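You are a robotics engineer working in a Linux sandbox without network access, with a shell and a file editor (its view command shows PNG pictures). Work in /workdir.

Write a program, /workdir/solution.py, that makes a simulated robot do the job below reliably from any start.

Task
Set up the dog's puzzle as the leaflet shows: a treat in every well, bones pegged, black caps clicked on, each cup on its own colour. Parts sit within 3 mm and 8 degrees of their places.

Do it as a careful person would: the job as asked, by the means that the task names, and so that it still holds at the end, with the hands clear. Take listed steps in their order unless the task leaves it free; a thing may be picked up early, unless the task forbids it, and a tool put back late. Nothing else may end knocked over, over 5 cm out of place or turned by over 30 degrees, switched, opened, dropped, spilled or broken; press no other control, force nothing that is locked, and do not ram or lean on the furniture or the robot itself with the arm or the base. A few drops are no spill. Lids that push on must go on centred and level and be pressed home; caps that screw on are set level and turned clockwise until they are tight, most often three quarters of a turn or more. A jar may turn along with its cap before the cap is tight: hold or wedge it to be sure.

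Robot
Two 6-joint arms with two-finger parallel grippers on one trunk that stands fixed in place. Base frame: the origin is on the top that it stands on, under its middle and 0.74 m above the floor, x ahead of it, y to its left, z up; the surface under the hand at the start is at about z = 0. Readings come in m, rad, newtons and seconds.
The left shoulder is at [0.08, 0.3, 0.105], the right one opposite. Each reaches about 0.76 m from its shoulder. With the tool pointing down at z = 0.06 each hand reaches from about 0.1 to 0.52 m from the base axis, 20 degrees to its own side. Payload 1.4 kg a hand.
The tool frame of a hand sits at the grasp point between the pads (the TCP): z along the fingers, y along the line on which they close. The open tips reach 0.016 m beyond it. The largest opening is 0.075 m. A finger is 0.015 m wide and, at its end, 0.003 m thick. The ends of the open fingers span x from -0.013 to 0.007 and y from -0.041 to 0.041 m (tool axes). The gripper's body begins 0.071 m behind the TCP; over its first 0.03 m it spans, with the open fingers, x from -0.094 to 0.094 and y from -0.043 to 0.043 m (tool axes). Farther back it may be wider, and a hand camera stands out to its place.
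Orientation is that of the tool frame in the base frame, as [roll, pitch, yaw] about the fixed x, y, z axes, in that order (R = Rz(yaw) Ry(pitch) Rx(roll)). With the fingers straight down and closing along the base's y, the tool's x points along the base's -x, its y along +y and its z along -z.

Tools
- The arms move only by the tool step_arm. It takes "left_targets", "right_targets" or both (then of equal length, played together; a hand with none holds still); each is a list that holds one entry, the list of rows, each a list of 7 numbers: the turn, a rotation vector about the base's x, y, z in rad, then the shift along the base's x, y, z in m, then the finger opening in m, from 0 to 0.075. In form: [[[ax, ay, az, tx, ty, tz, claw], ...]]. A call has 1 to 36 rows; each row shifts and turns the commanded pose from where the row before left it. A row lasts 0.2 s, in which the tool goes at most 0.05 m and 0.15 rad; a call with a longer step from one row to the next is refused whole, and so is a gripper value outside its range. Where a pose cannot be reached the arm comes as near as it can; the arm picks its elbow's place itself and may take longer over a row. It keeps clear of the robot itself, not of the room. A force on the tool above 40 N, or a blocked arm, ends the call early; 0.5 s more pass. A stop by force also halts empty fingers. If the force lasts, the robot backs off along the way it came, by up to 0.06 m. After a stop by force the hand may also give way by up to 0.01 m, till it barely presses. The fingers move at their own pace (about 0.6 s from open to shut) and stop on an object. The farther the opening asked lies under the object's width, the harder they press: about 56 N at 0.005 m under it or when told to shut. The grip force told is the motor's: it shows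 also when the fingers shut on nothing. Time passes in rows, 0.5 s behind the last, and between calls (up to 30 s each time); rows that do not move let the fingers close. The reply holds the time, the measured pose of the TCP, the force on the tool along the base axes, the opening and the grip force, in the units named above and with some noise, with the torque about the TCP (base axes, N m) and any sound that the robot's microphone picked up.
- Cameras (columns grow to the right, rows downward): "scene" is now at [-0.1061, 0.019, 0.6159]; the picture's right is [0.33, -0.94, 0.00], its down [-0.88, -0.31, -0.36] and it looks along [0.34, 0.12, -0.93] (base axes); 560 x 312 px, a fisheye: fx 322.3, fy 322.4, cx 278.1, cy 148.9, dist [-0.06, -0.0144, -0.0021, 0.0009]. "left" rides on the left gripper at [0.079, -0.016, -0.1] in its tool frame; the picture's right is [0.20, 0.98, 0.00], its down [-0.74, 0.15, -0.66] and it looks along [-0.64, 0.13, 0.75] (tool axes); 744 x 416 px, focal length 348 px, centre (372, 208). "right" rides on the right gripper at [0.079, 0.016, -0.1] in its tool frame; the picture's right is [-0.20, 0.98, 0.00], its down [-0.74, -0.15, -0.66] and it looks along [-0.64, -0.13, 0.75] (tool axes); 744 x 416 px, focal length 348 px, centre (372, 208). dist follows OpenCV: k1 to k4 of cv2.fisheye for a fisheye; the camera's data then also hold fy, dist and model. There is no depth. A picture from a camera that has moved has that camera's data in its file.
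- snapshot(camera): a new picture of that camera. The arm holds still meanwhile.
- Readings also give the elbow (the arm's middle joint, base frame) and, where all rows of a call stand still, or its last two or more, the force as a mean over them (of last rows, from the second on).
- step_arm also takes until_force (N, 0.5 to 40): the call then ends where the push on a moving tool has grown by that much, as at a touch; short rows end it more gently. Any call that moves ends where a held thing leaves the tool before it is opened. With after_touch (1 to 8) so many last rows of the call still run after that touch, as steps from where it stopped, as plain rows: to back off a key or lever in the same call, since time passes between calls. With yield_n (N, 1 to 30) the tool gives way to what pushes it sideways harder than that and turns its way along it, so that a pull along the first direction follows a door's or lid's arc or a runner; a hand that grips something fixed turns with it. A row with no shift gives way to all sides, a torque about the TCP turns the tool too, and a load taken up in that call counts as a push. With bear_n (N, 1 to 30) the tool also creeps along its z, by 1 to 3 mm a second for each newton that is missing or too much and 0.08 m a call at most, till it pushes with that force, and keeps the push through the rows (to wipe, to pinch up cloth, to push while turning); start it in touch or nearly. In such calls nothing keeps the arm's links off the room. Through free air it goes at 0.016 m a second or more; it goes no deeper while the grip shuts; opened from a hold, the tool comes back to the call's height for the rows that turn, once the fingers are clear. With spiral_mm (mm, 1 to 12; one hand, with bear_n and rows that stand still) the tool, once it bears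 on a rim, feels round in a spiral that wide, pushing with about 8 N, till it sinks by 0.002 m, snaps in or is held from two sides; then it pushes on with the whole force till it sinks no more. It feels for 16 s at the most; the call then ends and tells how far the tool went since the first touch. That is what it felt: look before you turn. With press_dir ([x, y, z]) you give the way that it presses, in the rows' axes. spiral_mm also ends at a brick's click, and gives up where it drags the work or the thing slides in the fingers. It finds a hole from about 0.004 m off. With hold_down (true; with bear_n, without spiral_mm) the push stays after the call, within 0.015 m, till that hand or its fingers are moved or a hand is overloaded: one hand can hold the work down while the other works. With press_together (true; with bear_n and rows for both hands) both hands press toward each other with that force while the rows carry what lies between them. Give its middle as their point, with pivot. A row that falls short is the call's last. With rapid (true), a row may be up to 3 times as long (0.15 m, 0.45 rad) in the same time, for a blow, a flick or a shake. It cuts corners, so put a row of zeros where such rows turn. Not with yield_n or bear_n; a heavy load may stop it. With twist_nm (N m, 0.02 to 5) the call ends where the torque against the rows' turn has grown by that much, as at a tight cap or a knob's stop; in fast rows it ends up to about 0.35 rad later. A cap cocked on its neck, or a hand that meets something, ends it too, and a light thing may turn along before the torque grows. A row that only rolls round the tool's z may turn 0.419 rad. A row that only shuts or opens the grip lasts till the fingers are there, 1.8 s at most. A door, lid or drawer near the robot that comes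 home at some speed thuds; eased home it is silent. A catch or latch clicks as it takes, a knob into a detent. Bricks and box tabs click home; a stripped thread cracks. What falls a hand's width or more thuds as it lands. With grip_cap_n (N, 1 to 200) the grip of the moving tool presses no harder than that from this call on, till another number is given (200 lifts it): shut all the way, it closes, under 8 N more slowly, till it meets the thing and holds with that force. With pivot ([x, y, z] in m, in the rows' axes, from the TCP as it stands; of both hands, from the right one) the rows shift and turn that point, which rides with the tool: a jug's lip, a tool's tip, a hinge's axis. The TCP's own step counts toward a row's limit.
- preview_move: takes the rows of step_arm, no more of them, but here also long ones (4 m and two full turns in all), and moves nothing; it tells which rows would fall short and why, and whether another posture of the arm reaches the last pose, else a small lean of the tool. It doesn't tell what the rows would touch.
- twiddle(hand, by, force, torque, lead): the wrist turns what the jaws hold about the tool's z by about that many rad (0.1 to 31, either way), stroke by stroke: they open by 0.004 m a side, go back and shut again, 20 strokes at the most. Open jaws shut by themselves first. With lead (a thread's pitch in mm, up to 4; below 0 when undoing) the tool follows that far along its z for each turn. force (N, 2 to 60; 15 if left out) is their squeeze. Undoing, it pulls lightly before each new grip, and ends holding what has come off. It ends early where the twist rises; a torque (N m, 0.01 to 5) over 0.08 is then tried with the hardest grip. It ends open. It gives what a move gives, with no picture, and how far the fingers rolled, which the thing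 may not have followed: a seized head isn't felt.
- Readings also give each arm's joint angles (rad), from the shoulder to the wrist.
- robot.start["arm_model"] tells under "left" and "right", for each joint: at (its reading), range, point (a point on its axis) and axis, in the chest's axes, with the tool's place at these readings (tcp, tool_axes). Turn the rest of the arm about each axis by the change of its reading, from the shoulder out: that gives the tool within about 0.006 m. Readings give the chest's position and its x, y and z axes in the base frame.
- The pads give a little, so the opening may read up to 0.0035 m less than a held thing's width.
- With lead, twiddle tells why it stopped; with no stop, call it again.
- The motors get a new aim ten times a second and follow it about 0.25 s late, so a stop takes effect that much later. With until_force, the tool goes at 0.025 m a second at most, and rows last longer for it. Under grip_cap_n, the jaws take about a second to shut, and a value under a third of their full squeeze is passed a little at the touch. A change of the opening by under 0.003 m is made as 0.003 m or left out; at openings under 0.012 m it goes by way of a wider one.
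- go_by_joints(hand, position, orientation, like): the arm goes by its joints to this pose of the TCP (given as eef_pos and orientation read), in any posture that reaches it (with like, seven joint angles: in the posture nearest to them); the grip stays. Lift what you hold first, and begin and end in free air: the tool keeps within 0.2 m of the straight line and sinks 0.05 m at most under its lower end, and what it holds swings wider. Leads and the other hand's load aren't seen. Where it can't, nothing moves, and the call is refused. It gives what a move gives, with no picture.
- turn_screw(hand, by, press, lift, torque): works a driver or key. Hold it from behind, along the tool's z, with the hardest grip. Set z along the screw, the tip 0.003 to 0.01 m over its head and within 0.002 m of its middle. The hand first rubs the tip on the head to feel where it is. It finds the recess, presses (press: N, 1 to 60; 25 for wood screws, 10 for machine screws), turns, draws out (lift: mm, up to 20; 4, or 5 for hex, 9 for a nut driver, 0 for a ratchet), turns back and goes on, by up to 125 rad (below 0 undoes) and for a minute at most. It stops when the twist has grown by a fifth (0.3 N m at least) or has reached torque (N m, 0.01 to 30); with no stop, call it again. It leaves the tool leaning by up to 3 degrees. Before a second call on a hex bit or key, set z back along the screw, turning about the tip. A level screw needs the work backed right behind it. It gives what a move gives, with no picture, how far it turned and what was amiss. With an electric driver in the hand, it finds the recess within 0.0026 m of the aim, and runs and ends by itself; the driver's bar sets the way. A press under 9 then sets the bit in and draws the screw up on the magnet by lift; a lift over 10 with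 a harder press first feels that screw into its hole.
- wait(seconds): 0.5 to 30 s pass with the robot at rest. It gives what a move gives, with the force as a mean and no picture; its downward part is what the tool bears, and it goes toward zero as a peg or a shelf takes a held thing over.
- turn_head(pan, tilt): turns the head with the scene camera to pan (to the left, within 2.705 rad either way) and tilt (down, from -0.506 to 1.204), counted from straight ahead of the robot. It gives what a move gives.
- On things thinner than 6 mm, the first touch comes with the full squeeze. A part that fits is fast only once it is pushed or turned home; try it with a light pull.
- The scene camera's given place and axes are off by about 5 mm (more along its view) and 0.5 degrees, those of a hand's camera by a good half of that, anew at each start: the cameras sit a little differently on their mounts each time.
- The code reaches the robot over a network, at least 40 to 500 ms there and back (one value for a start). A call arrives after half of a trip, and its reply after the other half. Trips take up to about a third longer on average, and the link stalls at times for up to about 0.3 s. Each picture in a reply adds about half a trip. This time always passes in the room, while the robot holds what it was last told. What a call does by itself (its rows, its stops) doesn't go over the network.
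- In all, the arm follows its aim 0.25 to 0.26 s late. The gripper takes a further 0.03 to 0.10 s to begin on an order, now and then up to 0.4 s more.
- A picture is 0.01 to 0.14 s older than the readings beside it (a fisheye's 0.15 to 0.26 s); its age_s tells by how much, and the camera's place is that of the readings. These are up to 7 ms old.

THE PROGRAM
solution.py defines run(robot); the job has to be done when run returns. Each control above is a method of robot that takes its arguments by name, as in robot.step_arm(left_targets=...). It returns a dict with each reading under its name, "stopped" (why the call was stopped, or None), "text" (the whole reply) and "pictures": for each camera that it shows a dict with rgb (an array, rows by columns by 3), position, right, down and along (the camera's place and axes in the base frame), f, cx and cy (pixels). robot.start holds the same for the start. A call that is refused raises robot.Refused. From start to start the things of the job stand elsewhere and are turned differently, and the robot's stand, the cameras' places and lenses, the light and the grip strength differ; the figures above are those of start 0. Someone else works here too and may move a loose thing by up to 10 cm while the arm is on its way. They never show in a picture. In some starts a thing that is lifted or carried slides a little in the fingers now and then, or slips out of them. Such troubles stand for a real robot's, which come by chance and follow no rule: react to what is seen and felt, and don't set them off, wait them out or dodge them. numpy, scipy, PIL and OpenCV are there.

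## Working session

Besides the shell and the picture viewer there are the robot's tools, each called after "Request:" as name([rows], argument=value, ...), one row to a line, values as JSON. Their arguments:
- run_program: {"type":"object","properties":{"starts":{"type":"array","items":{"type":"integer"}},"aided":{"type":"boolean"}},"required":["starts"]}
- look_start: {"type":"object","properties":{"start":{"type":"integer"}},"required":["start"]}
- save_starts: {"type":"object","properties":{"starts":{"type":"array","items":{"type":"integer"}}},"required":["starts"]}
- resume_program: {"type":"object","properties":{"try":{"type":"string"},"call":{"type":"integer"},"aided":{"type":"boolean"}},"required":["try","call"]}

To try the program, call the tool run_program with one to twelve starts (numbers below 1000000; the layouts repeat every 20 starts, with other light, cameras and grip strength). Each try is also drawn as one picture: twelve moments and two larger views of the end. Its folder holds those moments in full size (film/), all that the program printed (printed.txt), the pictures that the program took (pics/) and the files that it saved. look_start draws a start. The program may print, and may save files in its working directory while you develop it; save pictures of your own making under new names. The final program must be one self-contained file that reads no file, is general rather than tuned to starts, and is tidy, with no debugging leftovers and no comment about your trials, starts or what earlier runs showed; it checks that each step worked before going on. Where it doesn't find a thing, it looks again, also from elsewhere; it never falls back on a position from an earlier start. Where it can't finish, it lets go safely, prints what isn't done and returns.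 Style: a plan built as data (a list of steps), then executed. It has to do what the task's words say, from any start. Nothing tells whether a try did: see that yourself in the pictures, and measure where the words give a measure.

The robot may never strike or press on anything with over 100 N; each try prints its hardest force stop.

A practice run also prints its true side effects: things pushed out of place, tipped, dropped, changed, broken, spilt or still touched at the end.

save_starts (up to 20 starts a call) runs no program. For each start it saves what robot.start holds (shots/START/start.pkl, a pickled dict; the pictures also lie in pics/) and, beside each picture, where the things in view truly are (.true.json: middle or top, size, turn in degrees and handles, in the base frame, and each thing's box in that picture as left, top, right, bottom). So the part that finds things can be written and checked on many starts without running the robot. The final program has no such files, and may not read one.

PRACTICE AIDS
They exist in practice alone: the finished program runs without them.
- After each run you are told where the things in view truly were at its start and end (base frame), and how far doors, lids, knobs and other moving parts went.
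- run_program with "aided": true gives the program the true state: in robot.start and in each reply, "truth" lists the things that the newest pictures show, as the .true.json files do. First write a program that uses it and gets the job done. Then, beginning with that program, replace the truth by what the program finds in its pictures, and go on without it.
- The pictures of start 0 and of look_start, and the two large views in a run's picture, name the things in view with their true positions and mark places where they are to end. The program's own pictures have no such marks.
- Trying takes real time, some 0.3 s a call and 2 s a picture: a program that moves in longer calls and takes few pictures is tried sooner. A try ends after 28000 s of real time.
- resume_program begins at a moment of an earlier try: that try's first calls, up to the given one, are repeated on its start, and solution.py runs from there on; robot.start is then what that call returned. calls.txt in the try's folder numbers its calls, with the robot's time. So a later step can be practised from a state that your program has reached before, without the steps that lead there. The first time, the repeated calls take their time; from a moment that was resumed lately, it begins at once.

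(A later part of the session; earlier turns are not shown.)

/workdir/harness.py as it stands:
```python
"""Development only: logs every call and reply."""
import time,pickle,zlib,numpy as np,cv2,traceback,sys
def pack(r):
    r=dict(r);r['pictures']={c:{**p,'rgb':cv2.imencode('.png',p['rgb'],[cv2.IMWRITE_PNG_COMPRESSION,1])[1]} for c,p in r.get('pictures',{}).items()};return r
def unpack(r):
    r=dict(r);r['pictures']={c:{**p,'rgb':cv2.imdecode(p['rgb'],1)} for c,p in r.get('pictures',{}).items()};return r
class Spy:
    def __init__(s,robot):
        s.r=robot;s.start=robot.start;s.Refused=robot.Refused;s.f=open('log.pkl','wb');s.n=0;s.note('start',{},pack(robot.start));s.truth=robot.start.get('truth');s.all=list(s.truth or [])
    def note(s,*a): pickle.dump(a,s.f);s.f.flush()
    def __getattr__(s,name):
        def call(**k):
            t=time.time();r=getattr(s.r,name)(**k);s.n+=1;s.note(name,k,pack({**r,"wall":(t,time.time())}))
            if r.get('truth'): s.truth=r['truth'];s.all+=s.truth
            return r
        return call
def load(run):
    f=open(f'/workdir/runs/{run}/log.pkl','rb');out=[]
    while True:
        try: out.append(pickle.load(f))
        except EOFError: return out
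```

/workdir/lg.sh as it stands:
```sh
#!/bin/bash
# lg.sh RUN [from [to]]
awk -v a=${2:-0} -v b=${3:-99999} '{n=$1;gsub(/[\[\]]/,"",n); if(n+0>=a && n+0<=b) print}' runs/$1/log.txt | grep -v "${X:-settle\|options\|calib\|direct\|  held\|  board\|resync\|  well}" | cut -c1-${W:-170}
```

```bash
cd /workdir; cat src/b_vision.py src/bb_shapes.py; cat dev.py
```

```text
# ------------------------------------------------------------------------ pictures and colours

# name: (middle hue, hue half-width, saturation range, brightness range)
COLOURS = {
    "blue": (211, 18, (0.22, 1.1), (0.10, 1.1)),
    "green": (128, 28, (0.28, 1.1), (0.08, 1.1)),
    "red": (1, 15, (0.33, 1.1), (0.12, 1.1)),
    "yellow": (50, 9, (0.36, 1.1), (0.12, 1.1)),
    "purple": (272, 26, (0.22, 1.1), (0.10, 1.1)),
    "orange": (24, 9, (0.62, 1.1), (0.15, 1.1)),
    "tan": (38, 9, (0.30, 0.90), (0.12, 1.1)),
    "biscuit": (37, 7.5, (0.33, 0.68), (0.12, 1.1)),
    "marrow": (6, 18, (0.30, 1.1), (0.08, 0.70)),
    "white": (0, 999, (-1, 0.22), (0.42, 1.1)),
    "black": (0, 999, (-1, 0.30), (-1, 0.36)),
    "glossy black": (0, 999, (-1, 0.58), (-1, 0.38)),
    "grey": (0, 999, (-1, 0.28), (-1, 0.52)),
    "dark": (0, 999, (-1, 1.1), (-1, 0.42)),
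    "warm": (32, 18, (0.2, 1.1), (0.12, 1.1)),
    "wood": (30, 11, (0.16, 0.72), (0.12, 1.1)),
    "mat": (0, 999, (-1, 0.25), (0.14, 0.62)),
    "any": (0, 999, (-1, 1.1), (-1, 1.1)),
}
COLOUR_INDEX = {name: i for i, name in enumerate(COLOURS)}
COLOUR_TABLE = np.array([[h, w, *s, *v] for h, w, s, v in COLOURS.values()], np.float32)
# By how much a part differs in hue, saturation and log brightness from a ground of a like colour.
CONTRASTS = {"white": (np.inf, np.inf, 0.3), "black": (np.inf, np.inf, -0.3), "glossy black": (np.inf, np.inf, -0.3),
             "tan": (6, 0.2, np.inf), "biscuit": (6, 0.2, np.inf)}
CONTRAST = np.array([CONTRASTS.get(name, (np.inf,) * 3) for name in COLOURS], np.float32)
CLEAR_STEP = np.array([{"tan": 8, "glossy black": 11}.get(name, 14) for name in COLOURS], np.float32)


def to_hsv(rgb):
    return cv2.cvtColor(np.float32(rgb).reshape(1, -1, 3) / 255, cv2.COLOR_RGB2HSV).reshape(rgb.shape)


def likeness(hsv, colour):
    """How well colours match a named colour (or an array of colour numbers), from 0 to 1."""
    row = COLOUR_TABLE[COLOUR_INDEX[colour] if isinstance(colour, str) else colour]
    hue, width, s_low, s_high, v_low, v_high = np.moveaxis(row, -1, 0)
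    h, s, v = np.moveaxis(hsv, -1, 0)
    inside = np.minimum.reduce([(width - np.abs((h - hue + 180) % 360 - 180)) / 6, (s - s_low) / 0.1,
                                (s_high - s) / 0.1, (v - v_low) / 0.1, (v_high - v) / 0.1])
    return np.clip(inside + 0.5, 0, 1)


def sample(image, pixels):
    flat = np.float32(pixels).reshape(-1, pixels.shape[-2], 2)
    values = cv2.remap(image, flat, None, cv2.INTER_LINEAR, borderMode=cv2.BORDER_REPLICATE)
    return values.reshape(pixels.shape[:-1] + image.shape[2:])


class View:
    """A picture, the pose of its camera, and a mask of the pixels that the robot hides."""

    def __init__(self, picture, pose=None):
        self.rgb = cv2.GaussianBlur(np.float32(picture["rgb"]), (0, 0), 0.6)
        self.hsv = to_hsv(self.rgb)
        axes = np.array([picture["right"], picture["down"], picture["along"]]).T
        self.pose = pose or (np.array(picture["position"]), turn(turn_of(axes)))
        self.focal = np.array([picture["f"], picture.get("fy", picture["f"])])
        self.centre = np.array([picture["cx"], picture["cy"]]) - 0.5
        self.fisheye = [*picture["dist"][::-1], 1.0] if "dist" in picture else None
        self.hidden = np.zeros(self.rgb.shape[:2], np.uint8)

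    def project(self, points):
        local = (np.asarray(points) - self.pose[0]) @ self.pose[1]
        if self.fisheye is None:
            scale = 1 / np.maximum(local[..., 2], 0.005)
        else:
            radius = norm(local[..., :2]) + 1e-9
            angle = np.minimum(np.arctan2(radius, local[..., 2]), 1.5)
            scale = angle * np.polyval(self.fisheye, angle**2) / radius
        return local[..., :2] * scale[..., None] * self.focal + self.centre

    def on_plane(self, pixels, height):
        """Where the rays through pixels meet a level plane."""
        flat = (np.asarray(pixels, float) - self.centre) / self.focal
        if self.fisheye is not None:
            angle = radius = norm(flat) + 1e-9
            for _ in range(8):
                angle = radius / np.polyval(self.fisheye, angle**2)
            flat = flat * (np.tan(angle) / radius)[..., None]
        rays = np.concatenate([flat, np.ones_like(flat[..., :1])], -1) @ self.pose[1].T
        return self.pose[0] + rays * (height - self.pose[0][2]) / np.minimum(rays[..., 2:], -0.05)

    def seen_from(self, pose):
        """A copy with another pose and a mask of its own."""
        other = copy(self)
        other.pose, other.hidden = pose, self.hidden.copy()
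        return other

    def hide(self, points, margin=0):
        """Masks the hull of the points."""
        hull = cv2.convexHull(np.int32(np.clip(self.project(points), -5000, 5000).round()))
        cv2.fillConvexPoly(self.hidden, hull, 1)
        if margin:
            cv2.polylines(self.hidden, [hull], True, 1, 2 * margin)

    def hide_line(self, points):
        """Masks a closed line."""
        cv2.polylines(self.hidden, [np.int32(np.clip(self.project(points), -5000, 5000).round())], True, 1, 3)

    def shows(self, pixels, border=4):
        size = np.array(self.hidden.shape[::-1])
        column, row = np.moveaxis(np.clip(pixels.round(), 0, size - 1).astype(int), -1, 0)
        return ((pixels >= border) & (pixels < size - border)).all(-1) & (self.hidden[row, column] == 0)


# ------------------------------------------------------------------------------ outline fitting

def edge(points, tangents, outward, inner, outer="any"):
    """Outline samples: point, tangent, outward direction, and the colours inside and outside."""
    columns = np.broadcast_arrays(points, tangents, outward)
    colours = np.tile([COLOUR_INDEX[inner], COLOUR_INDEX[outer]], (len(points), 1))
    return np.hstack([*columns, colours])


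def line(a, b, outward, count, inner, outer="any"):
    a, b = np.array(a, float), np.array(b, float)
    points = a + np.outer((np.arange(count) + 0.5) / count, b - a)
    return edge(points, unit(b - a), np.array(outward, float), inner, outer)


def circle(centre, radius, count, inner, outer="any"):
    outward = level((np.arange(count) + 0.5) * 2 * np.pi / count)
    return edge(np.array(centre) + radius * outward, np.cross(Z, outward), outward, inner, outer)


def behind_column(points, eye, foot, radius, height):
    """Which points an upright cylinder hides from the eye."""
    rays = eye - points
    offset = points[:, :2] - foot[:2]
    a, b = (rays[:, :2] ** 2).sum(1) + 1e-12, (rays[:, :2] * offset).sum(1)
    root = b**2 - a * ((offset**2).sum(1) - radius**2)
    half = np.sqrt(np.maximum(root, 0))
    enter, leave = np.maximum((-b - half) / a, 0), (-b + half) / a
    return ((root > 0) & (leave > 0) & (points[:, 2] + enter * rays[:, 2] < foot[2] + height)
            & (points[:, 2] + leave * rays[:, 2] > foot[2]))


def cast(view, outline, pose):
    """The samples of an outline that a view shows: points, pixels, outward normals, colours."""
    samples = outline(carry(inverse(pose), view.pose[0]))
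    points = carry(pose, samples[:, :3])
    pixels = view.project(points)
    along, out = (view.project(points + 1e-4 * samples[:, i:i + 3] @ pose[1].T) - pixels for i in (3, 6))
    normals = unit(along[:, ::-1] * [1, -1])
    normals *= np.where((normals * out).sum(1) < 0, -1, 1)[:, None]
    seen = view.shows(pixels)
    return points[seen], pixels[seen], normals[seen], samples[seen, 9:].astype(int)


def stands_out(inside, outside, colour, strict=0.6):
    """How well a colour passes for that of a part which stands out from its ground, from 0 to 1."""
    change = inside - outside
    change[..., 2] = np.log((inside[..., 2] + 0.02) / (outside[..., 2] + 0.02))
    contrast = np.clip((change / CONTRAST[colour]).sum(-1), -0.5, 1)
    return likeness(inside, colour) * np.maximum(1 - strict * likeness(outside, colour) * (1 - contrast), 0)


def edge_strength(before, after, inside, outside, colours):
    """Colour step between two sides of an edge, and how well the sides have the right colours."""
    inner, outer = colours[:, :1], colours[:, 1:]
    match = np.where(outer == COLOUR_INDEX["any"], stands_out(inside, outside, inner), likeness(inside, inner) * likeness(outside, outer))
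    return norm(after - before), match


def find_edges(view, pixels, normals, colours, reach):
    """How far along its normal each sample's edge lies, and how clear it is (0 to 1)."""
    offsets = np.arange(-reach - 3.5, reach + 3.6, 0.5)
    across = pixels[:, None] + normals[:, None] * offsets[:, None]
    rgb = sample(view.rgb, across)
    hsv = to_hsv(rgb)
    step, match = edge_strength(rgb[:, 3:-7], rgb[:, 7:-3], hsv[:, :-10], hsv[:, 10:], colours)
    offsets = offsets[5:-5]
    peak = np.zeros(step.shape, bool)
    peak[:, 1:-1] = (step[:, 1:-1] >= step[:, :-2]) & (step[:, 1:-1] > step[:, 2:])
    clear = peak * view.shows(across[:, 5:-5], border=0) * match * step**2 / (step**2 + CLEAR_STEP[colours[:, :1]] ** 2)
    best = np.clip((clear * step**0.3 * np.exp(-0.5 * (offsets / reach) ** 2)).argmax(1), 2, len(offsets) - 3)
    rows = np.arange(len(best))
    a, b, c = (step[rows, best + i] for i in (-2, 0, 2))
    fine = np.clip((a - c) / (2 * np.minimum(a - 2 * b + c, -1e-6)), -1, 1)
    return offsets[best] + fine, clear[rows, best]


@dataclass
class Fit:
    pose: tuple
    score: float = 0.0
    count: int = 0
    information: np.ndarray = None


def spread(*sigmas):
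    """The information matrix of independent errors."""
    return np.diag(1 / np.array(sigmas, float) ** 2)


def fit_outline(views, outline, pose, information, reaches, prior=None):
    """Moves a pose till the outline lies on the edges in the views, held loosely to a prior."""
    prior = prior or pose
    fit = Fit(pose)
    for reach in reaches:
        rows, offsets, clear = [], [], []
        for view in views:
            points, pixels, normals, colours = cast(view, outline, pose)
            if len(points):
                offset, clarity = find_edges(view, pixels, normals, colours, reach)
                slope = np.stack([((view.project(points + 1e-5 * a) - pixels) * normals).sum(1) / 1e-5
                                  for a in (X, Y, Z)], 1)
                rows.append(np.hstack([slope, np.cross(points - pose[0], slope)]))
                offsets.append(offset)
                clear.append(clarity)
        if sum(map(len, rows)) < 10:
            return Fit(pose)
        rows, offsets, clear = np.vstack(rows), np.concatenate(offsets), np.concatenate(clear)
        step = np.zeros(6)
        for width in (reach / 2, reach / 3, reach / 4):
            weights = clear / (1 + ((offsets - rows @ step) / width) ** 2) / max(1.0, reach / 3) ** 2
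            seen = (rows.T * weights) @ rows
            step = np.linalg.solve(seen + information,
                                   (rows.T * weights) @ offsets - information @ difference(pose, prior))
        pose = nudged(pose, step)
        agree = clear * np.exp(-0.5 * ((offsets - rows @ step) / 0.8) ** 2)
        fit = Fit(pose, agree.mean(), len(agree), seen)
    return fit


def camera_seen(view, fit, truth):
    """The camera's true pose and its covariance, from the fit of a thing whose pose is known."""
    camera = chain(truth, chain(inverse(fit.pose), view.pose))
    lever = np.eye(6)
    lever[:3, 3:] = np.cross(np.eye(3), camera[0] - truth[0]).T
    return camera, lever @ np.linalg.inv(fit.information + np.eye(6)) @ lever.T


def search_shifts(view, outline, pose, span, stride=2.0):
    """Scores the outline at shifts within span pixels; gives the shifts and their scores."""
    _, pixels, normals, colours = cast(view, outline, pose)
    steps = np.arange(-span, span + 0.1, stride)
    shifts = np.stack(np.meshgrid(steps, steps), -1).reshape(-1, 2)
    if len(pixels) < 10:
        return shifts, np.zeros(len(shifts))
    thin = slice(None, None, 1 + len(pixels) // 160)
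    depth = np.clip(norm(pixels.std(0)) / 5, 1.3, 2.5)
    pixels, normals, colours = pixels[thin, None] + shifts, normals[thin, None], colours[thin]
    before, after = (sample(view.rgb, pixels + side * normals) for side in (-depth, depth))
    step, match = edge_strength(before, after, to_hsv(before), to_hsv(after), colours)
    seen = view.shows(pixels)
    return shifts, (seen * match * step**2 / (step**2 + 25.0**2)).sum(0) / (0.7 * seen.sum(0) + 0.3 * len(seen))


# ------------------------------------------------------------------------- the board and the hand

MAT_TOP, BOARD_TOP = 0.009, 0.039
BOARD_HALF = np.array([0.09, 0.14])
RINGS = [np.array([-0.052, y, 0.0]) for y in (0.102, 0.034, -0.034, -0.102)]
POSTS = [np.array([0.052, y, 0.0]) for y in (0.068, -0.068)]
BONE_WELLS = [post + Y * side for post in POSTS for side in (0.036, -0.036)]
PEG_HOLES = [post - X * 0.032 for post in POSTS]
RING_RADIUS, COLLAR_RADIUS, COLLAR_BORE, COLLAR_HEIGHT = 0.026, 0.0175, 0.01315, 0.0074
WELL_RADIUS, HOLE_RADIUS, CHAMFER = 0.01258, 0.00435, 0.00125
POST_RADIUS, POST_HEIGHT = 0.0051, 0.036
CUP_COLOURS = ("purple", "yellow", "red", "green")


def board_outline(ring_colours):
    def outline(eye):
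        parts = []
        for ring, colour in zip(RINGS, ring_colours):
            rim = circle(ring + Z * 0.0001, RING_RADIUS, 48, colour, "blue")
            parts.append(rim[~behind_column(rim[:, :3], eye, ring, COLLAR_RADIUS + 0.001, COLLAR_HEIGHT + 0.001)])
        for centre, radius, count in [(c, WELL_RADIUS, 32) for c in BONE_WELLS] + [(c, HOLE_RADIUS, 16) for c in PEG_HOLES]:
            rim = circle(centre, radius, count, "dark", "blue")
            rays = eye - rim[:, :3]
            near = (rays * rim[:, 6:9]).sum(1) > rays[:, 2]
            rim[:, :3] += CHAMFER * np.where(near[:, None], rim[:, 6:9], -Z)
            parts.append(rim)
        for post in POSTS:
            for side in (-1, 1):
                out = level(heading(eye - post) + side * np.arccos(min(POST_RADIUS / norm((eye - post)[:2]), 1)))
                foot = post + POST_RADIUS * out
                parts.append(line(foot + Z * 0.002, foot + Z * (POST_HEIGHT - 0.003), out, 14, "white"))
        corners = [np.append(BOARD_HALF * signs, 0) for signs in ((1, 1), (-1, 1), (-1, -1), (1, -1))]
        for a, b in zip(corners, corners[1:] + corners[:1]):
            parts.append(line(a, b, np.cross(b - a, Z), 40, "blue"))
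        return np.vstack(parts)
    return outline


# Corners of a finger in the tool frame; y counts outward from its pad.
PAD_TIP_NEAR, PAD_TIP_FAR = np.array([0.0052, 0.0005, TIP]), np.array([-0.0079, 0.0005, TIP])
PAD_ROOT_NEAR, PAD_ROOT_FAR = np.array([0.0052, 0.0005, -0.0395]), np.array([-0.0478, 0.0005, -0.0395])
BACK_TIP, BACK_KINK = np.array([0.0052, 0.0033, TIP]), np.array([0.0067, 0.0073, -0.0129])
BACK_ROOT, BACK_HEEL = np.array([0.0067, 0.0225, -0.0495]), np.array([0.0067, 0.026, -0.07])
CAMERA_MOUNT = {"left": (np.array([0.079, -0.016, -0.1]), turn([-0.5996, -0.488, 1.3036])),
                "right": (np.array([0.079, 0.016, -0.1]), turn([-0.5147, -0.6322, 1.6899]))}


def on_finger(points, side, gap):
    return (np.array(points) + Y * gap / 2) * [1, side, 1]


def finger_outline(gap):
    def outline(eye):
        parts = []
        for side in (1, -1):
            edges = [(BACK_TIP, BACK_KINK, Y, 12), (BACK_KINK, BACK_ROOT, Y, 20), (PAD_TIP_NEAR, BACK_TIP, Z, 3)]
            if side * eye[1] < gap / 2 - 0.002:
                edges += [(PAD_TIP_FAR, PAD_ROOT_FAR, -X, 24), (PAD_TIP_FAR, PAD_TIP_NEAR, Z, 6)]
            else:
                edges += [(PAD_TIP_NEAR, PAD_ROOT_NEAR, -Y, 24)]
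            for a, b, outward, count in edges:
                trim = unit(b - a) * 0.001 + (b - a) * 0.05
                a, b = on_finger([a + trim, b - trim - (b - a) * 0.08 * (count > 12)], side, gap)
                parts.append(line(a, b, outward * [1, side, 1], count, "grey"))
        return np.vstack(parts)
    return outline


def hide_fingers(view, pose, gap):
    far_kink = BACK_KINK * [0, 1, 1] - X * 0.025
    end = [PAD_TIP_NEAR, PAD_TIP_FAR, BACK_TIP, BACK_KINK, far_kink, PAD_ROOT_NEAR, PAD_ROOT_FAR]
    root = [BACK_KINK, far_kink, BACK_ROOT, BACK_HEEL, PAD_ROOT_FAR, PAD_ROOT_NEAR - Z * 0.04]
    for side, piece in product((1, -1), (end, root)):
        view.hide(carry(pose, on_finger(piece, side, gap)), margin=2)
    view.hide(carry(pose, list(product((0.007, -0.06), (-0.06, 0.06), (-0.06, -0.09)))), margin=2)


# ----------------------------------------------------------------------------------- the parts

class Shape:
    """A solid made of lofts (stacks of closed rings), with round marks on its faces."""
    VOXEL = 0.0005
    STRIDES = np.array([0.0015, 0.003, 0.005, 0.008, 0.012, 0.017, 0.023, 0.03])

    def __init__(self, colour, lofts, marks=(), glossy=False, spacing=0.0014):
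        self.colour = colour
        self.corners = np.vstack([loft.reshape(-1, 3) for loft in lofts])
        self.low, self.high = self.corners.min(0), self.corners.max(0)
        edges = [part for loft in lofts for part in self.loft_edges(loft, spacing)]
        for centre, radius, inner in marks:
            facing = np.tile(Z * np.sign(centre[2] - self.low[2] - 0.001), (24, 1))
            edges.append(np.hstack([circle(centre, radius, 24, inner, colour), facing, -facing]))
        self.edges = np.vstack(edges)
        self.mark = self.edges[:, 10] == COLOUR_INDEX[colour]
        self.rim = glossy & (self.edges[:, 16] == 1)
        self.crease = self.rim | (np.abs(dot(self.edges[:, 11:14], self.edges[:, 14:])) < 0.3)
        self.solid = np.zeros(self.voxel(self.high)[::-1] + 2, np.uint8)
        for loft, layer in product(lofts, range(len(self.solid))):
            z, heights = self.low[2] + (layer - 1) * self.VOXEL, loft[:, 0, 2]
            if heights[0] <= z <= heights[-1]:
                ring = np.array([np.interp(z, heights, v) for v in loft.reshape(len(loft), -1).T]).reshape(-1, 3)
                cv2.fillPoly(self.solid[layer], [np.int32(self.voxel(ring)[:, :2])], 1)
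        self.solid = binary_erosion(self.solid, iterations=2)

    def voxel(self, points):
        return np.round((points - self.low) / self.VOXEL).astype(int) + 1

    def loft_edges(self, loft, spacing):
        ahead = np.roll(loft, -1, 1)
        sides = unit(np.cross(ahead[:-1] - loft[:-1], loft[1:] - loft[:-1]))
        faces = np.concatenate([[0 * loft[0] - Z], sides, [0 * loft[0] + Z]])
        for edges in ((loft, ahead, faces[:-1], faces[1:]), (loft[:-1], loft[1:], np.roll(sides, 1, 1), sides)):
            starts, ends, a, b = (v.reshape(-1, 3) for v in edges)
            counts = np.diff(np.round(np.cumsum(norm(ends - starts)) / spacing), prepend=0).astype(int)
            i = np.repeat(np.arange(len(counts)), counts)
            parts = np.concatenate([(np.arange(n) + 0.5) / n for n in counts])[:, None]
            samples = edge(starts[i] + (ends - starts)[i] * parts, unit(ends - starts)[i], unit(a + b)[i], self.colour)
            yield np.hstack([samples, a[i], b[i]])

    def __call__(self, eye):
        """The outline as seen from an eye: silhouettes, sharp creases and marks."""
        rays = eye - self.edges[:, :3]
        a, b = dot(rays, self.edges[:, 11:14]) > 0, dot(rays, self.edges[:, 14:]) > 0
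        chosen = np.where(self.mark, dot(unit(rays), self.edges[:, 11:14]) > 0.25, (a != b) | (a & self.crease))
        samples = self.edges[chosen, :11]
        samples[(a & b & self.rim)[chosen], 9] = COLOUR_INDEX["any"]
        samples[(a & b)[chosen], 10] = COLOUR_INDEX[self.colour]
        cells = self.voxel(samples[:, None, :3] + unit(rays[chosen])[:, None] * self.STRIDES[:, None])
        x, y, z = np.moveaxis(np.clip(cells, 0, np.array(self.solid.shape[::-1]) - 1), -1, 0)
        return samples[~self.solid[z, y, x].any(1)]


def turned(*profile, facets=40):
    """The loft of a round solid from its (radius, height) profile in mm."""
    return np.array([r * level(np.arange(facets) * 2 * np.pi / facets) + Z * z for r, z in profile]) / 1000


def bone_plate(half_width=15.35, lobe=(10.0, 48.7, 12.0), tab=(42.4, 10.6), thickness=7.0):
    across, along, radius = lobe
    arc = np.linspace(-np.arccos((half_width - across) / radius), np.arccos(-across / radius), 22)
    quarter = [across, along, 0] + radius * level(arc)
    half = np.vstack([quarter, quarter[-2::-1] * [-1, 1, 1], [[-half_width, tab[1], 0], [-tab[0], tab[1], 0]]])
    ring = np.vstack([half, half[::-1] * [1, -1, 1]])
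    return np.array([ring - Z * 12, ring + Z * (thickness - 12)]) / 1000


@dataclass(eq=False)
class Kind:
    """A kind of part. Its frame sits in the middle of its height, with z up its axis."""
    name: str
    shape: Shape
    width: float            # across the place where it is gripped
    floor: float            # how far down its axis the fingertips go, gripping from above
    waist: tuple            # where on its axis it is gripped from below, and its width there
    squeeze: float          # N
    bulk: list              # drums that hold it (centre, radius, half height), the gripped one first
    round: bool = True
    reversible: bool = False

    @property
    def half(self):
        return self.shape.high[2]


TAB_HOLE = np.array([-0.032, 0.0, -0.005])
TREAT = Kind("treat", Shape("tan", [turned((9.8, -9), (11, -7.8), (11, 7.8), (9.8, 9))],
                            [(Z * z, 0.006, "marrow") for z in (-0.009, 0.009)]),
             0.022, -0.003, (-0.002, 0.022), 6.0, [(Z * 0, 0.011, 0.009)], reversible=True)
BONE = Kind("bone", Shape("white", [bone_plate(), turned((11.9, -5), (11.9, 12))],
                          [(Z * 0.012, 0.0053, "dark"), (TAB_HOLE, 0.0044, "dark")]),
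            0.024, -0.002, (0.004, 0.024), 25.0,
            [(Z * 0.0035, 0.012, 0.0085), (TAB_HOLE - Z * 0.0035, 0.014, 0.0035)]
            + [(Y * y - Z * 0.0085, 0.023 if abs(y) > 0.04 else 0.018, 0.0035) for y in (-0.047, -0.02, 0, 0.02, 0.047)],
            round=False)
CAP = Kind("cap", Shape("glossy black", [turned((10.7, -9), (11.5, -8.2), (11.5, 7), (10.9, 8.4), (9.5, 9))],
                        [(Z * -0.009, 0.0052, "dark")]),
           0.023, -0.005, (-0.002, 0.023), 40.0, [(Z * 0, 0.0115, 0.009)])
PEG = Kind("peg", Shape("orange", [turned((3.2, -19), (3.8, -18.4), (3.8, -2), (6.8, -1.99), (8.9, 0.2), (8.9, 15.9),
                                          (8, 18.1), (5.8, 19))]),
           0.018, 0.003, (0.008, 0.018), 25.0, [(Z * 0.008, 0.009, 0.011), (Z * -0.011, 0.004, 0.008)])
CUPS = {colour: Kind(f"{colour} cup", Shape(colour, [turned((22, -21), (22, -10.2), (18.2, -2.5), (16.1, 19.5), (14.8, 21), facets=56)],
                                           glossy=True),
                     0.035, 0.003, (-0.0145, 0.044), 12.0, [(Z * 0.009, 0.018, 0.012), (Z * -0.012, 0.022, 0.009)])
        for colour in CUP_COLOURS}
KIT = {TREAT: 8, BONE: 2, CAP: 2, PEG: 2, **{cup: 1 for cup in CUPS.values()}}


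@dataclass(eq=False)
class Part:
    kind: Kind
    pose: tuple
    score: float = 0.0
    doubt: float = 0.008    # how far off the pose may be

    @property
    def tilt(self):
        return angle_between(self.pose[1][:, 2], Z)

    @property
    def firm(self):
        """Whether it is surely there, and not just a shadow or a knot in the wood."""
        return self.doubt < 0.006 or self.score > (0.85 if self.kind in (TREAT, CAP) else 0.5)

    def columns(self):
        """Upright columns (x, y, radius, top, firmness) that hold the part."""
        up, flat = abs(np.cos(self.tilt)), np.sin(self.tilt)
        return [[*centre[:2], min(radius + half * flat, np.hypot(radius, half)) + self.doubt / 2,
                 centre[2] + half * up + radius * flat, self.firm]
                for middle, radius, half in self.kind.bulk for centre in [carry(self.pose, middle)]]


def resting(kind, place, axes):
    """The pose of a part that has these axes and whose lowest point is at the place's height."""
    return place - Z * (kind.shape.corners @ axes[2]).min(), axes


def lying(kind, yaw):
    """The axes of a part on its side, with its top toward yaw."""
    return about_z(yaw) @ about_y(np.pi / 2 - {PEG: 0.33}.get(kind, 0.0) + 0.11 * (kind in CUPS.values()))


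"""Development only."""
import sys,os,pickle,time,json,traceback
import core
from core import *
from harness import Spy
np.set_printoptions(precision=1,suppress=True,linewidth=170)
KINDS={k.name:k for k in KIT}
def kind_of(t):
    n=t['name'].split();return CUPS.get(n[0]) if n[-1]=='cup' else dict(treat=TREAT,paddle=BONE,cap=CAP,peg=PEG).get(n[-1])
class P(pickle.Pickler):
    def persistent_id(s,o):
        if isinstance(o,Kind): return 'k'+o.name
        if isinstance(o,Shape): return 's'+[k for k in KIT if k.shape is o][0].name
        if isinstance(o,Spy): return 'robot'
        if callable(o) and getattr(o,'__name__','')=='outline': return 'outline'
class U(pickle.Unpickler):
    robot=None
    def persistent_load(s,i):
        return KINDS[i[1:]] if i[0]=='k' else KINDS[i[1:]].shape if i[0]=='s' else s.robot if i=='robot' else board_outline(['green','red','yellow','purple'])
def packed(v):
    v=copy(v);v.rgb=cv2.imencode('.png',np.uint8(v.rgb+.5),[cv2.IMWRITE_PNG_COMPRESSION,1])[1];v.hsv=None;v.hidden=cv2.imencode('.png',v.hidden)[1];return v
def unpacked(v):
    v=copy(v);v.rgb=np.float32(cv2.imdecode(v.rgb,1));v.hsv=to_hsv(v.rgb);v.hidden=cv2.imdecode(v.hidden,0);return v
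def kept(run):
    f=open(f'/workdir/runs/{run}/keep.pkl','rb');out=[]
    while True:
        try: out.append(U(f).load())
        except EOFError: return out
def state(run,n): return U(open(f'/workdir/runs/{run}/state_{n}.pkl','rb')).load()
def run(robot,resume=None,only=None,main=None,LIMIT=2700):
    T0=time.time()
    robot=Spy(robot);lf=open('log.txt','w');kf=open('keep.pkl','wb')
    def log(*a): print('[%d]'%robot.n,*a,file=lf,flush=True)
    def keep(tag,view,things,job):
        if time.time()-T0>LIMIT: print('dev time limit');raise SystemExit
        if tag=='step':
            log('==',view.name,'cpu %d'%time.process_time());P(open(f'state_{robot.n}.pkl','wb')).dump(job);return
        P(kf).dump((tag,robot.n,packed(view),[copy(t) for t in things],robot.truth,job.board));kf.flush()
        if tag in('inspect','held','after') and robot.truth:
            p=things[0];T=[t for t in robot.truth if kind_of(t) is p.kind]
            if T:
                c=carry(p.pose,-X*.01*(p.kind is BONE));t=min(T,key=lambda t:norm(c-t['centre']))
                log('    truth-found',(np.array(t['centre'])-c)*1000,'tilt',t['tilt'],*(['yaw %.1f'%np.degrees(wrap(np.radians(t['yaw']+90)-heading(p.pose[1][:,0])))] if p.kind is BONE else []))
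    core.log=log;core.keep=keep;core.print=lambda *a:(print(*a),log('!!',*a))
    if resume:
        u=U(open(f'/workdir/runs/{resume[0]}/state_{resume[1]}.pkl','rb'));u.robot=robot;job=u.load();robot.n=resume[1]
    else: job=Job(robot)
    if only:
        mp=core.make_plan
        if job.plan: only(job.plan)
        core.make_plan=lambda c:only(mp(c))
    try: (main or Job.run)(job)
    except SystemExit: pass
    finally: log('end cpu %d'%time.process_time());print('calls',robot.n,'cpu',int(time.process_time()),'MB',__import__('resource').getrusage(0).ru_maxrss//1024)
```

```bash
cd /workdir; for s in 1 3 10 11 13 19; do echo "=== $s"; grep -n "!!" runs/020_start$s/log.txt | cut -c1-150; done; cat rp.py; cat kv.py; cat kv2.py
```

```text
=== 1
165:[164] !! treat 7: a pose is out of the left arm's reach
236:[233] !! treat 8: the treat is not on its seat
373:[332] !! cap 2: the right arm stopped: stopped in row 3 (right hand): the held thing left the tool; the commanded pose is now the measured one
477:[409] !! peg 1: a pose is out of the right arm's reach
577:[474] !! peg 2: a pose is out of the right arm's reach
602:[495] !! peg 2: a pose is out of the right arm's reach
621:[512] !! peg 2: no arm can move the peg
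634:[522] !! peg 2: the peg is not where it was seen
646:[530] !! peg 2: no arm can move the peg
647:[530] !! Not done: peg 2, purple cup, yellow cup, red cup, green cup
=== 3
418:[339] !! peg 2: a pose is out of the right arm's reach
558:[425] !! peg 2: the peg doesn't go in
581:[441] !! peg 2: no arm can move the peg
591:[449] !! peg 2: the peg is not where it was seen
612:[461] !! peg 2: no arm can move the peg
626:[470] !! peg 2: no arm can move the peg
640:[478] !! peg 2: no arm can move the peg
654:[486] !! peg 2: no arm can move the peg
668:[494] !! peg 2: no arm can move the peg
669:[494] !! Not done: peg 2, purple cup, yellow cup, red cup, green cup
=== 10
319:[250] !! peg 1: a pose is out of the right arm's reach
347:[275] !! peg 1: a pose is out of the right arm's reach
380:[299] !! peg 1: a pose is out of the right arm's reach
407:[322] !! peg 1: a pose is out of the right arm's reach
432:[343] !! peg 1: a pose is out of the right arm's reach
465:[367] !! peg 1: a pose is out of the right arm's reach
490:[388] !! peg 1: a pose is out of the right arm's reach
524:[414] !! peg 1: a pose is out of the right arm's reach
549:[435] !! peg 1: a pose is out of the right arm's reach
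550:[435] !! Not done: peg 1, peg 2, purple cup, yellow cup, red cup, green cup
=== 11
202:[194] !! treat 8: the board is not where it was seen
351:[296] !! cap 2: the cap is not where it was seen
408:[329] !! peg 1: a pose is out of the right arm's reach
435:[352] !! peg 1: a pose is out of the right arm's reach
460:[373] !! peg 1: a pose is out of the right arm's reach
485:[394] !! peg 1: a pose is out of the right arm's reach
510:[415] !! peg 1: a pose is out of the right arm's reach
537:[438] !! peg 1: a pose is out of the right arm's reach
563:[460] !! peg 1: a pose is out of the right arm's reach
564:[460] !! Not done: peg 1, peg 2, purple cup, yellow cup, red cup, green cup
=== 13
152:[144] !! treat 7: the left arm stopped: stopped in row 7 (left hand): the force on the tool passed its limit at 43 N (the readings are from after 
183:[168] !! treat 7: the looks at the treat don't agree
439:[333] !! peg 1: a pose is out of the right arm's reach
496:[372] !! peg 2: a pose is out of the right arm's reach
602:[447] !! yellow cup: the yellow cup is not on its seat
=== 19
104:[109] !! treat 5: the treat is not where it was seen
155:[155] !! treat 7: the treat is not where it was seen
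183:[179] !! treat 8: the treat is not where it was seen
190:[184] !! treat 8: the treat is not where it was seen
197:[189] !! treat 8: the treat is not where it was seen
407:[327] !! peg 1: a pose is out of the right arm's reach
452:[363] !! peg 1: a pose is out of the left arm's reach
488:[396] !! peg 1: a pose is out of the left arm's reach
524:[429] !! peg 1: a pose is out of the left arm's reach
525:[429] !! Not done: peg 1, peg 2, purple cup, yellow cup, red cup, green cup
"""rp.py RUN n [n...] : call and reply text"""
import sys,numpy as np
from harness import load
np.set_printoptions(precision=3,suppress=True,linewidth=170)
L=load(sys.argv[1])
for n in sys.argv[2:]:
    name,k,r=L[int(n)]
    print('---',n,name,{a:(np.array(b[0]).sum(0).round(3).tolist(),len(b[0])) if a.endswith('targets') else b for a,b in k.items()})
    t=r['text'];i=t.find('time:')
    print(t[:i].strip()[:700]);print(t.split('head pan, tilt')[1].split('\n',1)[1:] if 'head pan' in t else '')
    for h in('left','right'):
        if h+'_eef_pos' in r: print(h,r[h+'_eef_pos'],r[h+'_joint angles'],r[h+'_force'],r[h+'_finger_gap'])
"""kv.py run tags [from to] : sheet of kept views"""
from dev import *
from dims import sheet
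def tile(k,size=260,full=False):
    tag,n,v,things,truth,board=k;v=unpacked(v)
    items=[(t.kind.shape,t.pose) if isinstance(t,Part) else t for t in things]
    if full or tag in('board','survey'):
        s=-1 if v.fisheye is None else 1.33;h,w=v.hidden.shape;M=np.array([[s,0,w-1 if s<0 else 0],[0,s,h-1 if s<0 else 0.]]);dim=(744,416)
    else:
        ctr=v.project(items[0][1][0]);r=max(np.abs(v.project(carry(items[0][1],things[0].kind.shape.corners))-ctr).max()+14,55);s=size/2/r
        M=np.array([[-s,0,size/2+s*ctr[0]],[0,-s,size/2+s*ctr[1]]]);dim=(size,size)
    im=cv2.warpAffine(np.uint8(v.rgb[...,::-1]),M,dim,flags=cv2.INTER_CUBIC)
    if tag=='survey':
        for t in things:
            if t.score>.22: q=np.int32(M@[*v.project(t.pose[0]),1]);cv2.putText(im,t.kind.name[:2]+'%d'%(t.score*100),(int(q[0])+4,int(q[1])-5),0,.36,(0,255,255),1);cv2.circle(im,tuple(map(int,q)),1,(255,0,255),-1)
    elif DOTS:
      for shape,pose in items:
        for q in cast(v,shape,pose)[1]: cv2.circle(im,tuple(map(int,(M@[*q,1])*16)),10,(255,255,0),-1,cv2.LINE_AA,4)
    cv2.putText(im,f'{n} {tag}',(3,13),0,.45,(0,255,255),1)
    return im
DOTS=not os.environ.get('ND')
if __name__=='__main__':
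    a=sys.argv;lo,hi=(int(a[3]),int(a[4])) if len(a)>4 else (0,1e9);full=bool(os.environ.get('FULL'))
    K=[k for r in a[1].split(',') for k in kept(r) if k[0] in a[2].split(',') and lo<=k[1]<=hi]
    if os.environ.get('KIND'): K=[k for k in K if isinstance(k[3][0],Part) and os.environ['KIND'] in k[3][0].kind.name]
    big=full or any(k[0] in('board','survey') for k in K)
    sheet([tile(k,full=big) for k in K[:6 if big else 24]],2 if big else 6)
"""kv2.py run:n[,run:n...] [tag]: sheet of chosen kept views, with and without dots"""
import kv
from kv import *
T=[];cache={}
for it in sys.argv[1].split(','):
    r,n=it.split(':');cache.setdefault(r,None);cache[r]=cache[r] or kept(r)
    for k in cache[r]:
        if k[1]==int(n) and k[0] in (sys.argv[2] if len(sys.argv)>2 else 'inspect'):
            for d in (False,True): kv.DOTS=d;T.append(tile(k))
sheet(T,6)
```

```bash
cd /workdir; X="options\|calib" ./lg.sh 020_start10 228 300; ./lg.sh 020_start1 150 166
```

```text
[228]   board 0.88 50 [-1.1 -0.4 -0.1] [-0.   0.   0.1]
[228]   held 0.95 [ 0.1  0.1 -0.2] [-0.6 -0.2  0. ]
[228]   seated bone 2 0.65 527 [ 0.3 -0.3  1.1] [ 0.  -0.1  0. ]
[228]     truth-found [ 2.   1.5 -1. ] tilt 0 yaw -0.1
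[228]   miss 2.6
[229]    settle [-1.2  0.1  1.2] [-0.1 -0.2  0.1]
[230]    settle [-0.9  0.2  1.1] [-0.1 -0.4  0.1]
[231]    settle [-0.3  0.7  1.2] [-0.1 -0.5  0.1]
[233]   board 0.88 47 [-1.1 -0.7 -0.1] [ 0.  0. -0.]
[233]   held 0.90 [ 0.  -0.  -0.1] [0.1 0.5 0.1]
[233]   seated bone 2 0.65 504 [ 0.4 -0.4  1. ] [0.2 0.3 0.1]
[233]     truth-found [ 2.1  2.1 -0.9] tilt 0 yaw -0.0
[233]   miss 0.3
[233]    short [ 0.6  0.1 13.1]
[234]    bear 4.0 {} [0.8 0.1 3.3] []
[234]    then  [-0.7  0.5  0.3]
[234]    short [-0.7  0.5  0.3]
[235]    bear 20.0 {} [ 1.9  1.  18.8] ['heard: snap']
[235]    then  [-1.5  0.4 -1.9]
[235]    short [-1.5  0.4 -1.9]
[236]    bear 1.0 {} [-3.3  0.2  2.5] []
[236]    then  [-1.3  0.2 -1.5]
[239]    resync short 1.7 [ -9.5 -25.7 -20.8 -16.9 -12.4 -14.3   9.7  15.8  19.1  13.4  17.1  14.5]
[240]   board 0.86 47 [-1.1 -0.4 -0.2] [0. 0. 0.]
[240]   seated cap 2 0.75 75 [-1.   0.   0.8] [-0.1  0.1  0.2]
[241] == peg 1 cpu 34
[241]   way 0.05 after 1 [('r', 18, [324, -162])]
[243]     truth-found [3.  2.2 0.8] tilt 0
[243]   seen peg 0.55 [ 434.  -352.2   27.2] tilt 1 moved [-4.8  1.  -0.8]
[243]   way -0.34 after 1 [('r', 18, [324, -162])]
[243]   take right grasp 18 cost -0.34 q [-0.1  0.4  1.4  1.1  1.6  0.1]
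[245]    settle [0.8 0.7 0.4] [ 0.  -0.1 -0.2]
[246]   grip gap 16.6 in hand [-1.1  0.8 20.3] 26.3
[248]     truth-found [2.6 2.2 0.8] tilt 1
[248]   held 0.48 [-0.5  0.3  0.5] [-1.4  1.1  0.7]
[250]   board 0.93 76 [ 0.   0.4 -0.9] [0.2 0.1 0. ]
[250]     truth-found [-0.7  1.6 -0.6] tilt 2
[250]   held 0.35 [-1.2 -0.3 -0.9] [ -0.4 -28.2  -0.2]
[250]   seated bone 1 0.52 421 [-0.7 -0.   1.6] [ 0.2 -0.   0.4]
[250]     truth-found [ 2.   0.7 -0.9] tilt 0 yaw -0.4
[250]   miss 12.4
[250] !! peg 1: a pose is out of the right arm's reach
[252]     truth-found [-0.3 -0.3 -0.8] tilt 2
[252]   held 0.53 [0.6 0.  0.6] [ 1.9 19.   0.2]
[254]    settle [ 1.7  2.2 -0.9] [ 0.6 -0.3  0. ]
[255]    settle [ 1.6  1.9 -1. ] [ 0.6 -0.3  0. ]
[256]    settle [-0.1  0.1 -1.1] [0.2 0.  0. ]
[262]  board again 0.75 [-0.1  0.   0. ] [-0. -0.  0.]
[262] == peg 1 cpu 39
[265]   board 0.92 66 [-0.5 -1.2 -0.2] [ 0.   0.1 -0.2]
[265]   seated peg 1 0.00 56 [-23.6  -3.   -0. ] [0. 0. 0.]
[265]     truth-found [-19.9 127.3 -18.3] tilt 0
[265]   way -0.20 after 1 [('r', 19, [324, -162])]
[267]     truth-found [ 0.8 -1.2  0.9] tilt 0
[267]   seen peg 0.71 [280.2 -38.8  27.1] tilt 0 moved [-0.8  2.7 -0.9]
[267]   way -0.35 after 1 [('r', 18, [324, -162])]
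[267]   take right grasp 18 cost -0.35 q [0.9 0.1 1.9 0.9 1.6 0. ]
[269]    settle [-1.2 -1.   0.6] [-0.2  0.4  0. ]
[270]    settle [-0.8 -0.4  0.6] [-0.1  0.2  0.3]
[271]   grip gap 16.6 in hand [ 0.4  0.3 19.8] 21.0
[273]     truth-found [-1.5 -0.   1.5] tilt 2
[273]   held 0.57 [-0.7 -0.3  0.1] [ 1.9  0.8 -0.8]
[275]   board 0.93 75 [ 0.2 -0.2 -0.6] [0.2 0.1 0. ]
[275]     truth-found [-2.3  2.2  1.3] tilt 2
[275]   held 0.33 [-1.4 -0.1 -0.8] [ -0.4 -27.   -0.2]
[275]   seated bone 1 0.56 416 [-0.8  0.   1.7] [ 0.2 -0.1  0.4]
[275]     truth-found [ 1.8  1.2 -1.3] tilt 0 yaw -0.4
[275]   miss 11.4
[275] !! peg 1: a pose is out of the right arm's reach
[277]     truth-found [0.  1.9 2.1] tilt 1
[277]   held 0.51 [1.  0.1 0.2] [ 0.6 19.9  0. ]
[279]    settle [ 0.2 -0.7  0.1] [-0.  -0.3 -0.2]
[284]  board again 0.75 [-0.1  0.   0. ] [-0. -0.  0.]
[284] == peg 1 cpu 46
[287]   board 0.91 73 [-0.5 -0.8 -0.1] [ 0.   0.1 -0.2]
[287]   seated peg 1 0.00 56 [-24.1  -3.7   0. ] [0. 0. 0.]
[287]     truth-found [139.6 -90.5 -18.4] tilt 0
[287]   way -0.20 after 1 [('r', 19, [324, -162])]
[289]     truth-found [1.9 1.9 1.4] tilt 0
[289]   seen peg 0.53 [ 438.1 -259.9   26.6] tilt 0 moved [-4.6  0.6 -1.4]
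[289]   way -0.35 after 1 [('r', 18, [324, -162])]
[289]   take right grasp 18 cost -0.35 q [0.1 0.3 1.7 0.9 1.6 0.1]
[291]    settle [-0.5  0.7 -1.3] [0.1 0.3 0. ]
[292]   grip gap 16.4 in hand [ 0.4  0.7 21.7] 20.6
[294]     truth-found [1.6 2.2 1.4] tilt 1
[294]   held 0.43 [-0.3  0.1  0.1] [-0.1  0.7  0.1]
[296]   board 0.93 78 [-0.   0.4 -0.7] [0.2 0.1 0.1]
[296]     truth-found [0.9 1.3 1. ] tilt 2
[296]   held 0.22 [ 0.1 -0.1 -0. ] [ 0.1  0.3 -0. ]
[296]   seated bone 1 0.52 388 [-0.7  0.   1.5] [ 0.1 -0.   0.3]
[296]     truth-found [ 2.1  0.5 -1. ] tilt 0 yaw -0.3
[296]   miss 0.8
[297]    settle [-0.5 -0.6 -1.8] [-0.3  0.2 -0. ]
[298]    settle [-0.1 -0.4  0.7] [-0.1 -0.2 -0.1]
[299]   board 0.93 75 [-0.1  0.3 -0.7] [0.2 0.1 0.2]
[299]     truth-found [-0.3  1.4 -0.4] tilt 1
[299]   held 0.29 [-1.4 -0.1 -0.7] [ -0.5 -26.7  -0.2]
[299]   seated bone 1 0.49 399 [-0.8  0.   1.6] [ 0.2 -0.1  0.5]
[299]     truth-found [ 2.3  0.6 -1. ] tilt 0 yaw -0.6
[299]   miss 10.1
[299] !! peg 1: a pose is out of the right arm's reach
[151]     truth-found [-1.9 -1.5 -0.7] tilt 0
[152] == treat 7 cpu 29
[152]   way 0.01 after 1 [('l', 17, [256, 7])]
[154]     truth-found [ 1.2 -4.1 -0.2] tilt 22
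[154]   seen treat 0.97 [244.8 377.1  12.2] tilt 22 moved [-2.3 -0.1 -5.8]
[154]   way 0.10 after 1 [('l', 18, [256, 7])]
[156]     truth-found [ 1.9 -3.  -0.7] tilt 22
[156]   seen treat 1.00 [244.1 376.   12.7] tilt 22 moved [-0.7 -1.1  0.4]
[156]   way -0.30 after 1 [('l', 18, [256, 7])]
[156]   take left grasp 18 cost -0.30 q [-0.7  0.   2.1  1.2  1.4  0.8]
[159]   grip gap 19.7 in hand [-0.8 -1.2 15.1] 9.0
[161]     truth-found [ 0.6 -2.6 -0. ] tilt 2
[164]     truth-found [-3.3 -1.7  1.2] tilt 24
[164]   miss 8.4
[164] !! treat 7: a pose is out of the left arm's reach
[166]     truth-found [-3.3 -1.8  1.4] tilt 23
```

```bash
cd /workdir; python3 kv2.py 020_start10:248,020_start10:250,020_start10:275,020_start10:296,020_start10:299,020_start1:161,020_start1:164,020_start1:166,020_start19:327 held; X="options\|calib" ./lg.sh 020_start1 157 175
```

```text
[158]    settle [ 1.2 -0.8 -0.4] [-0.  -0.3 -0.4]
[159]   grip gap 19.7 in hand [-0.8 -1.2 15.1] 9.0
[161]     truth-found [ 0.6 -2.6 -0. ] tilt 2
[161]   held 0.76 [-1.6 -0.3  3.5] [  1.9 -22.1   0.2]
[164]   board 0.72 354 [ 0.2 -0.4  0.4] [-0.1  0.2 -0.1]
[164]     truth-found [-3.3 -1.7  1.2] tilt 24
[164]   held 0.80 [-0.8  0.2  1.5] [ 0.5  0.5 -0.1]
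[164]   miss 8.4
[164] !! treat 7: a pose is out of the left arm's reach
[166]     truth-found [-3.3 -1.8  1.4] tilt 23
[166]   held 0.83 [-0.5  0.1  0.5] [-0.3 -0.5 -0.3]
[168]    settle [ 0.9 -0.3  1.3] [ 0.  -0.2  0. ]
[173]  board again 0.66 [ 0.  -0.  -0.1] [-0. -0.  0.]
[173] == treat 7 cpu 36
```

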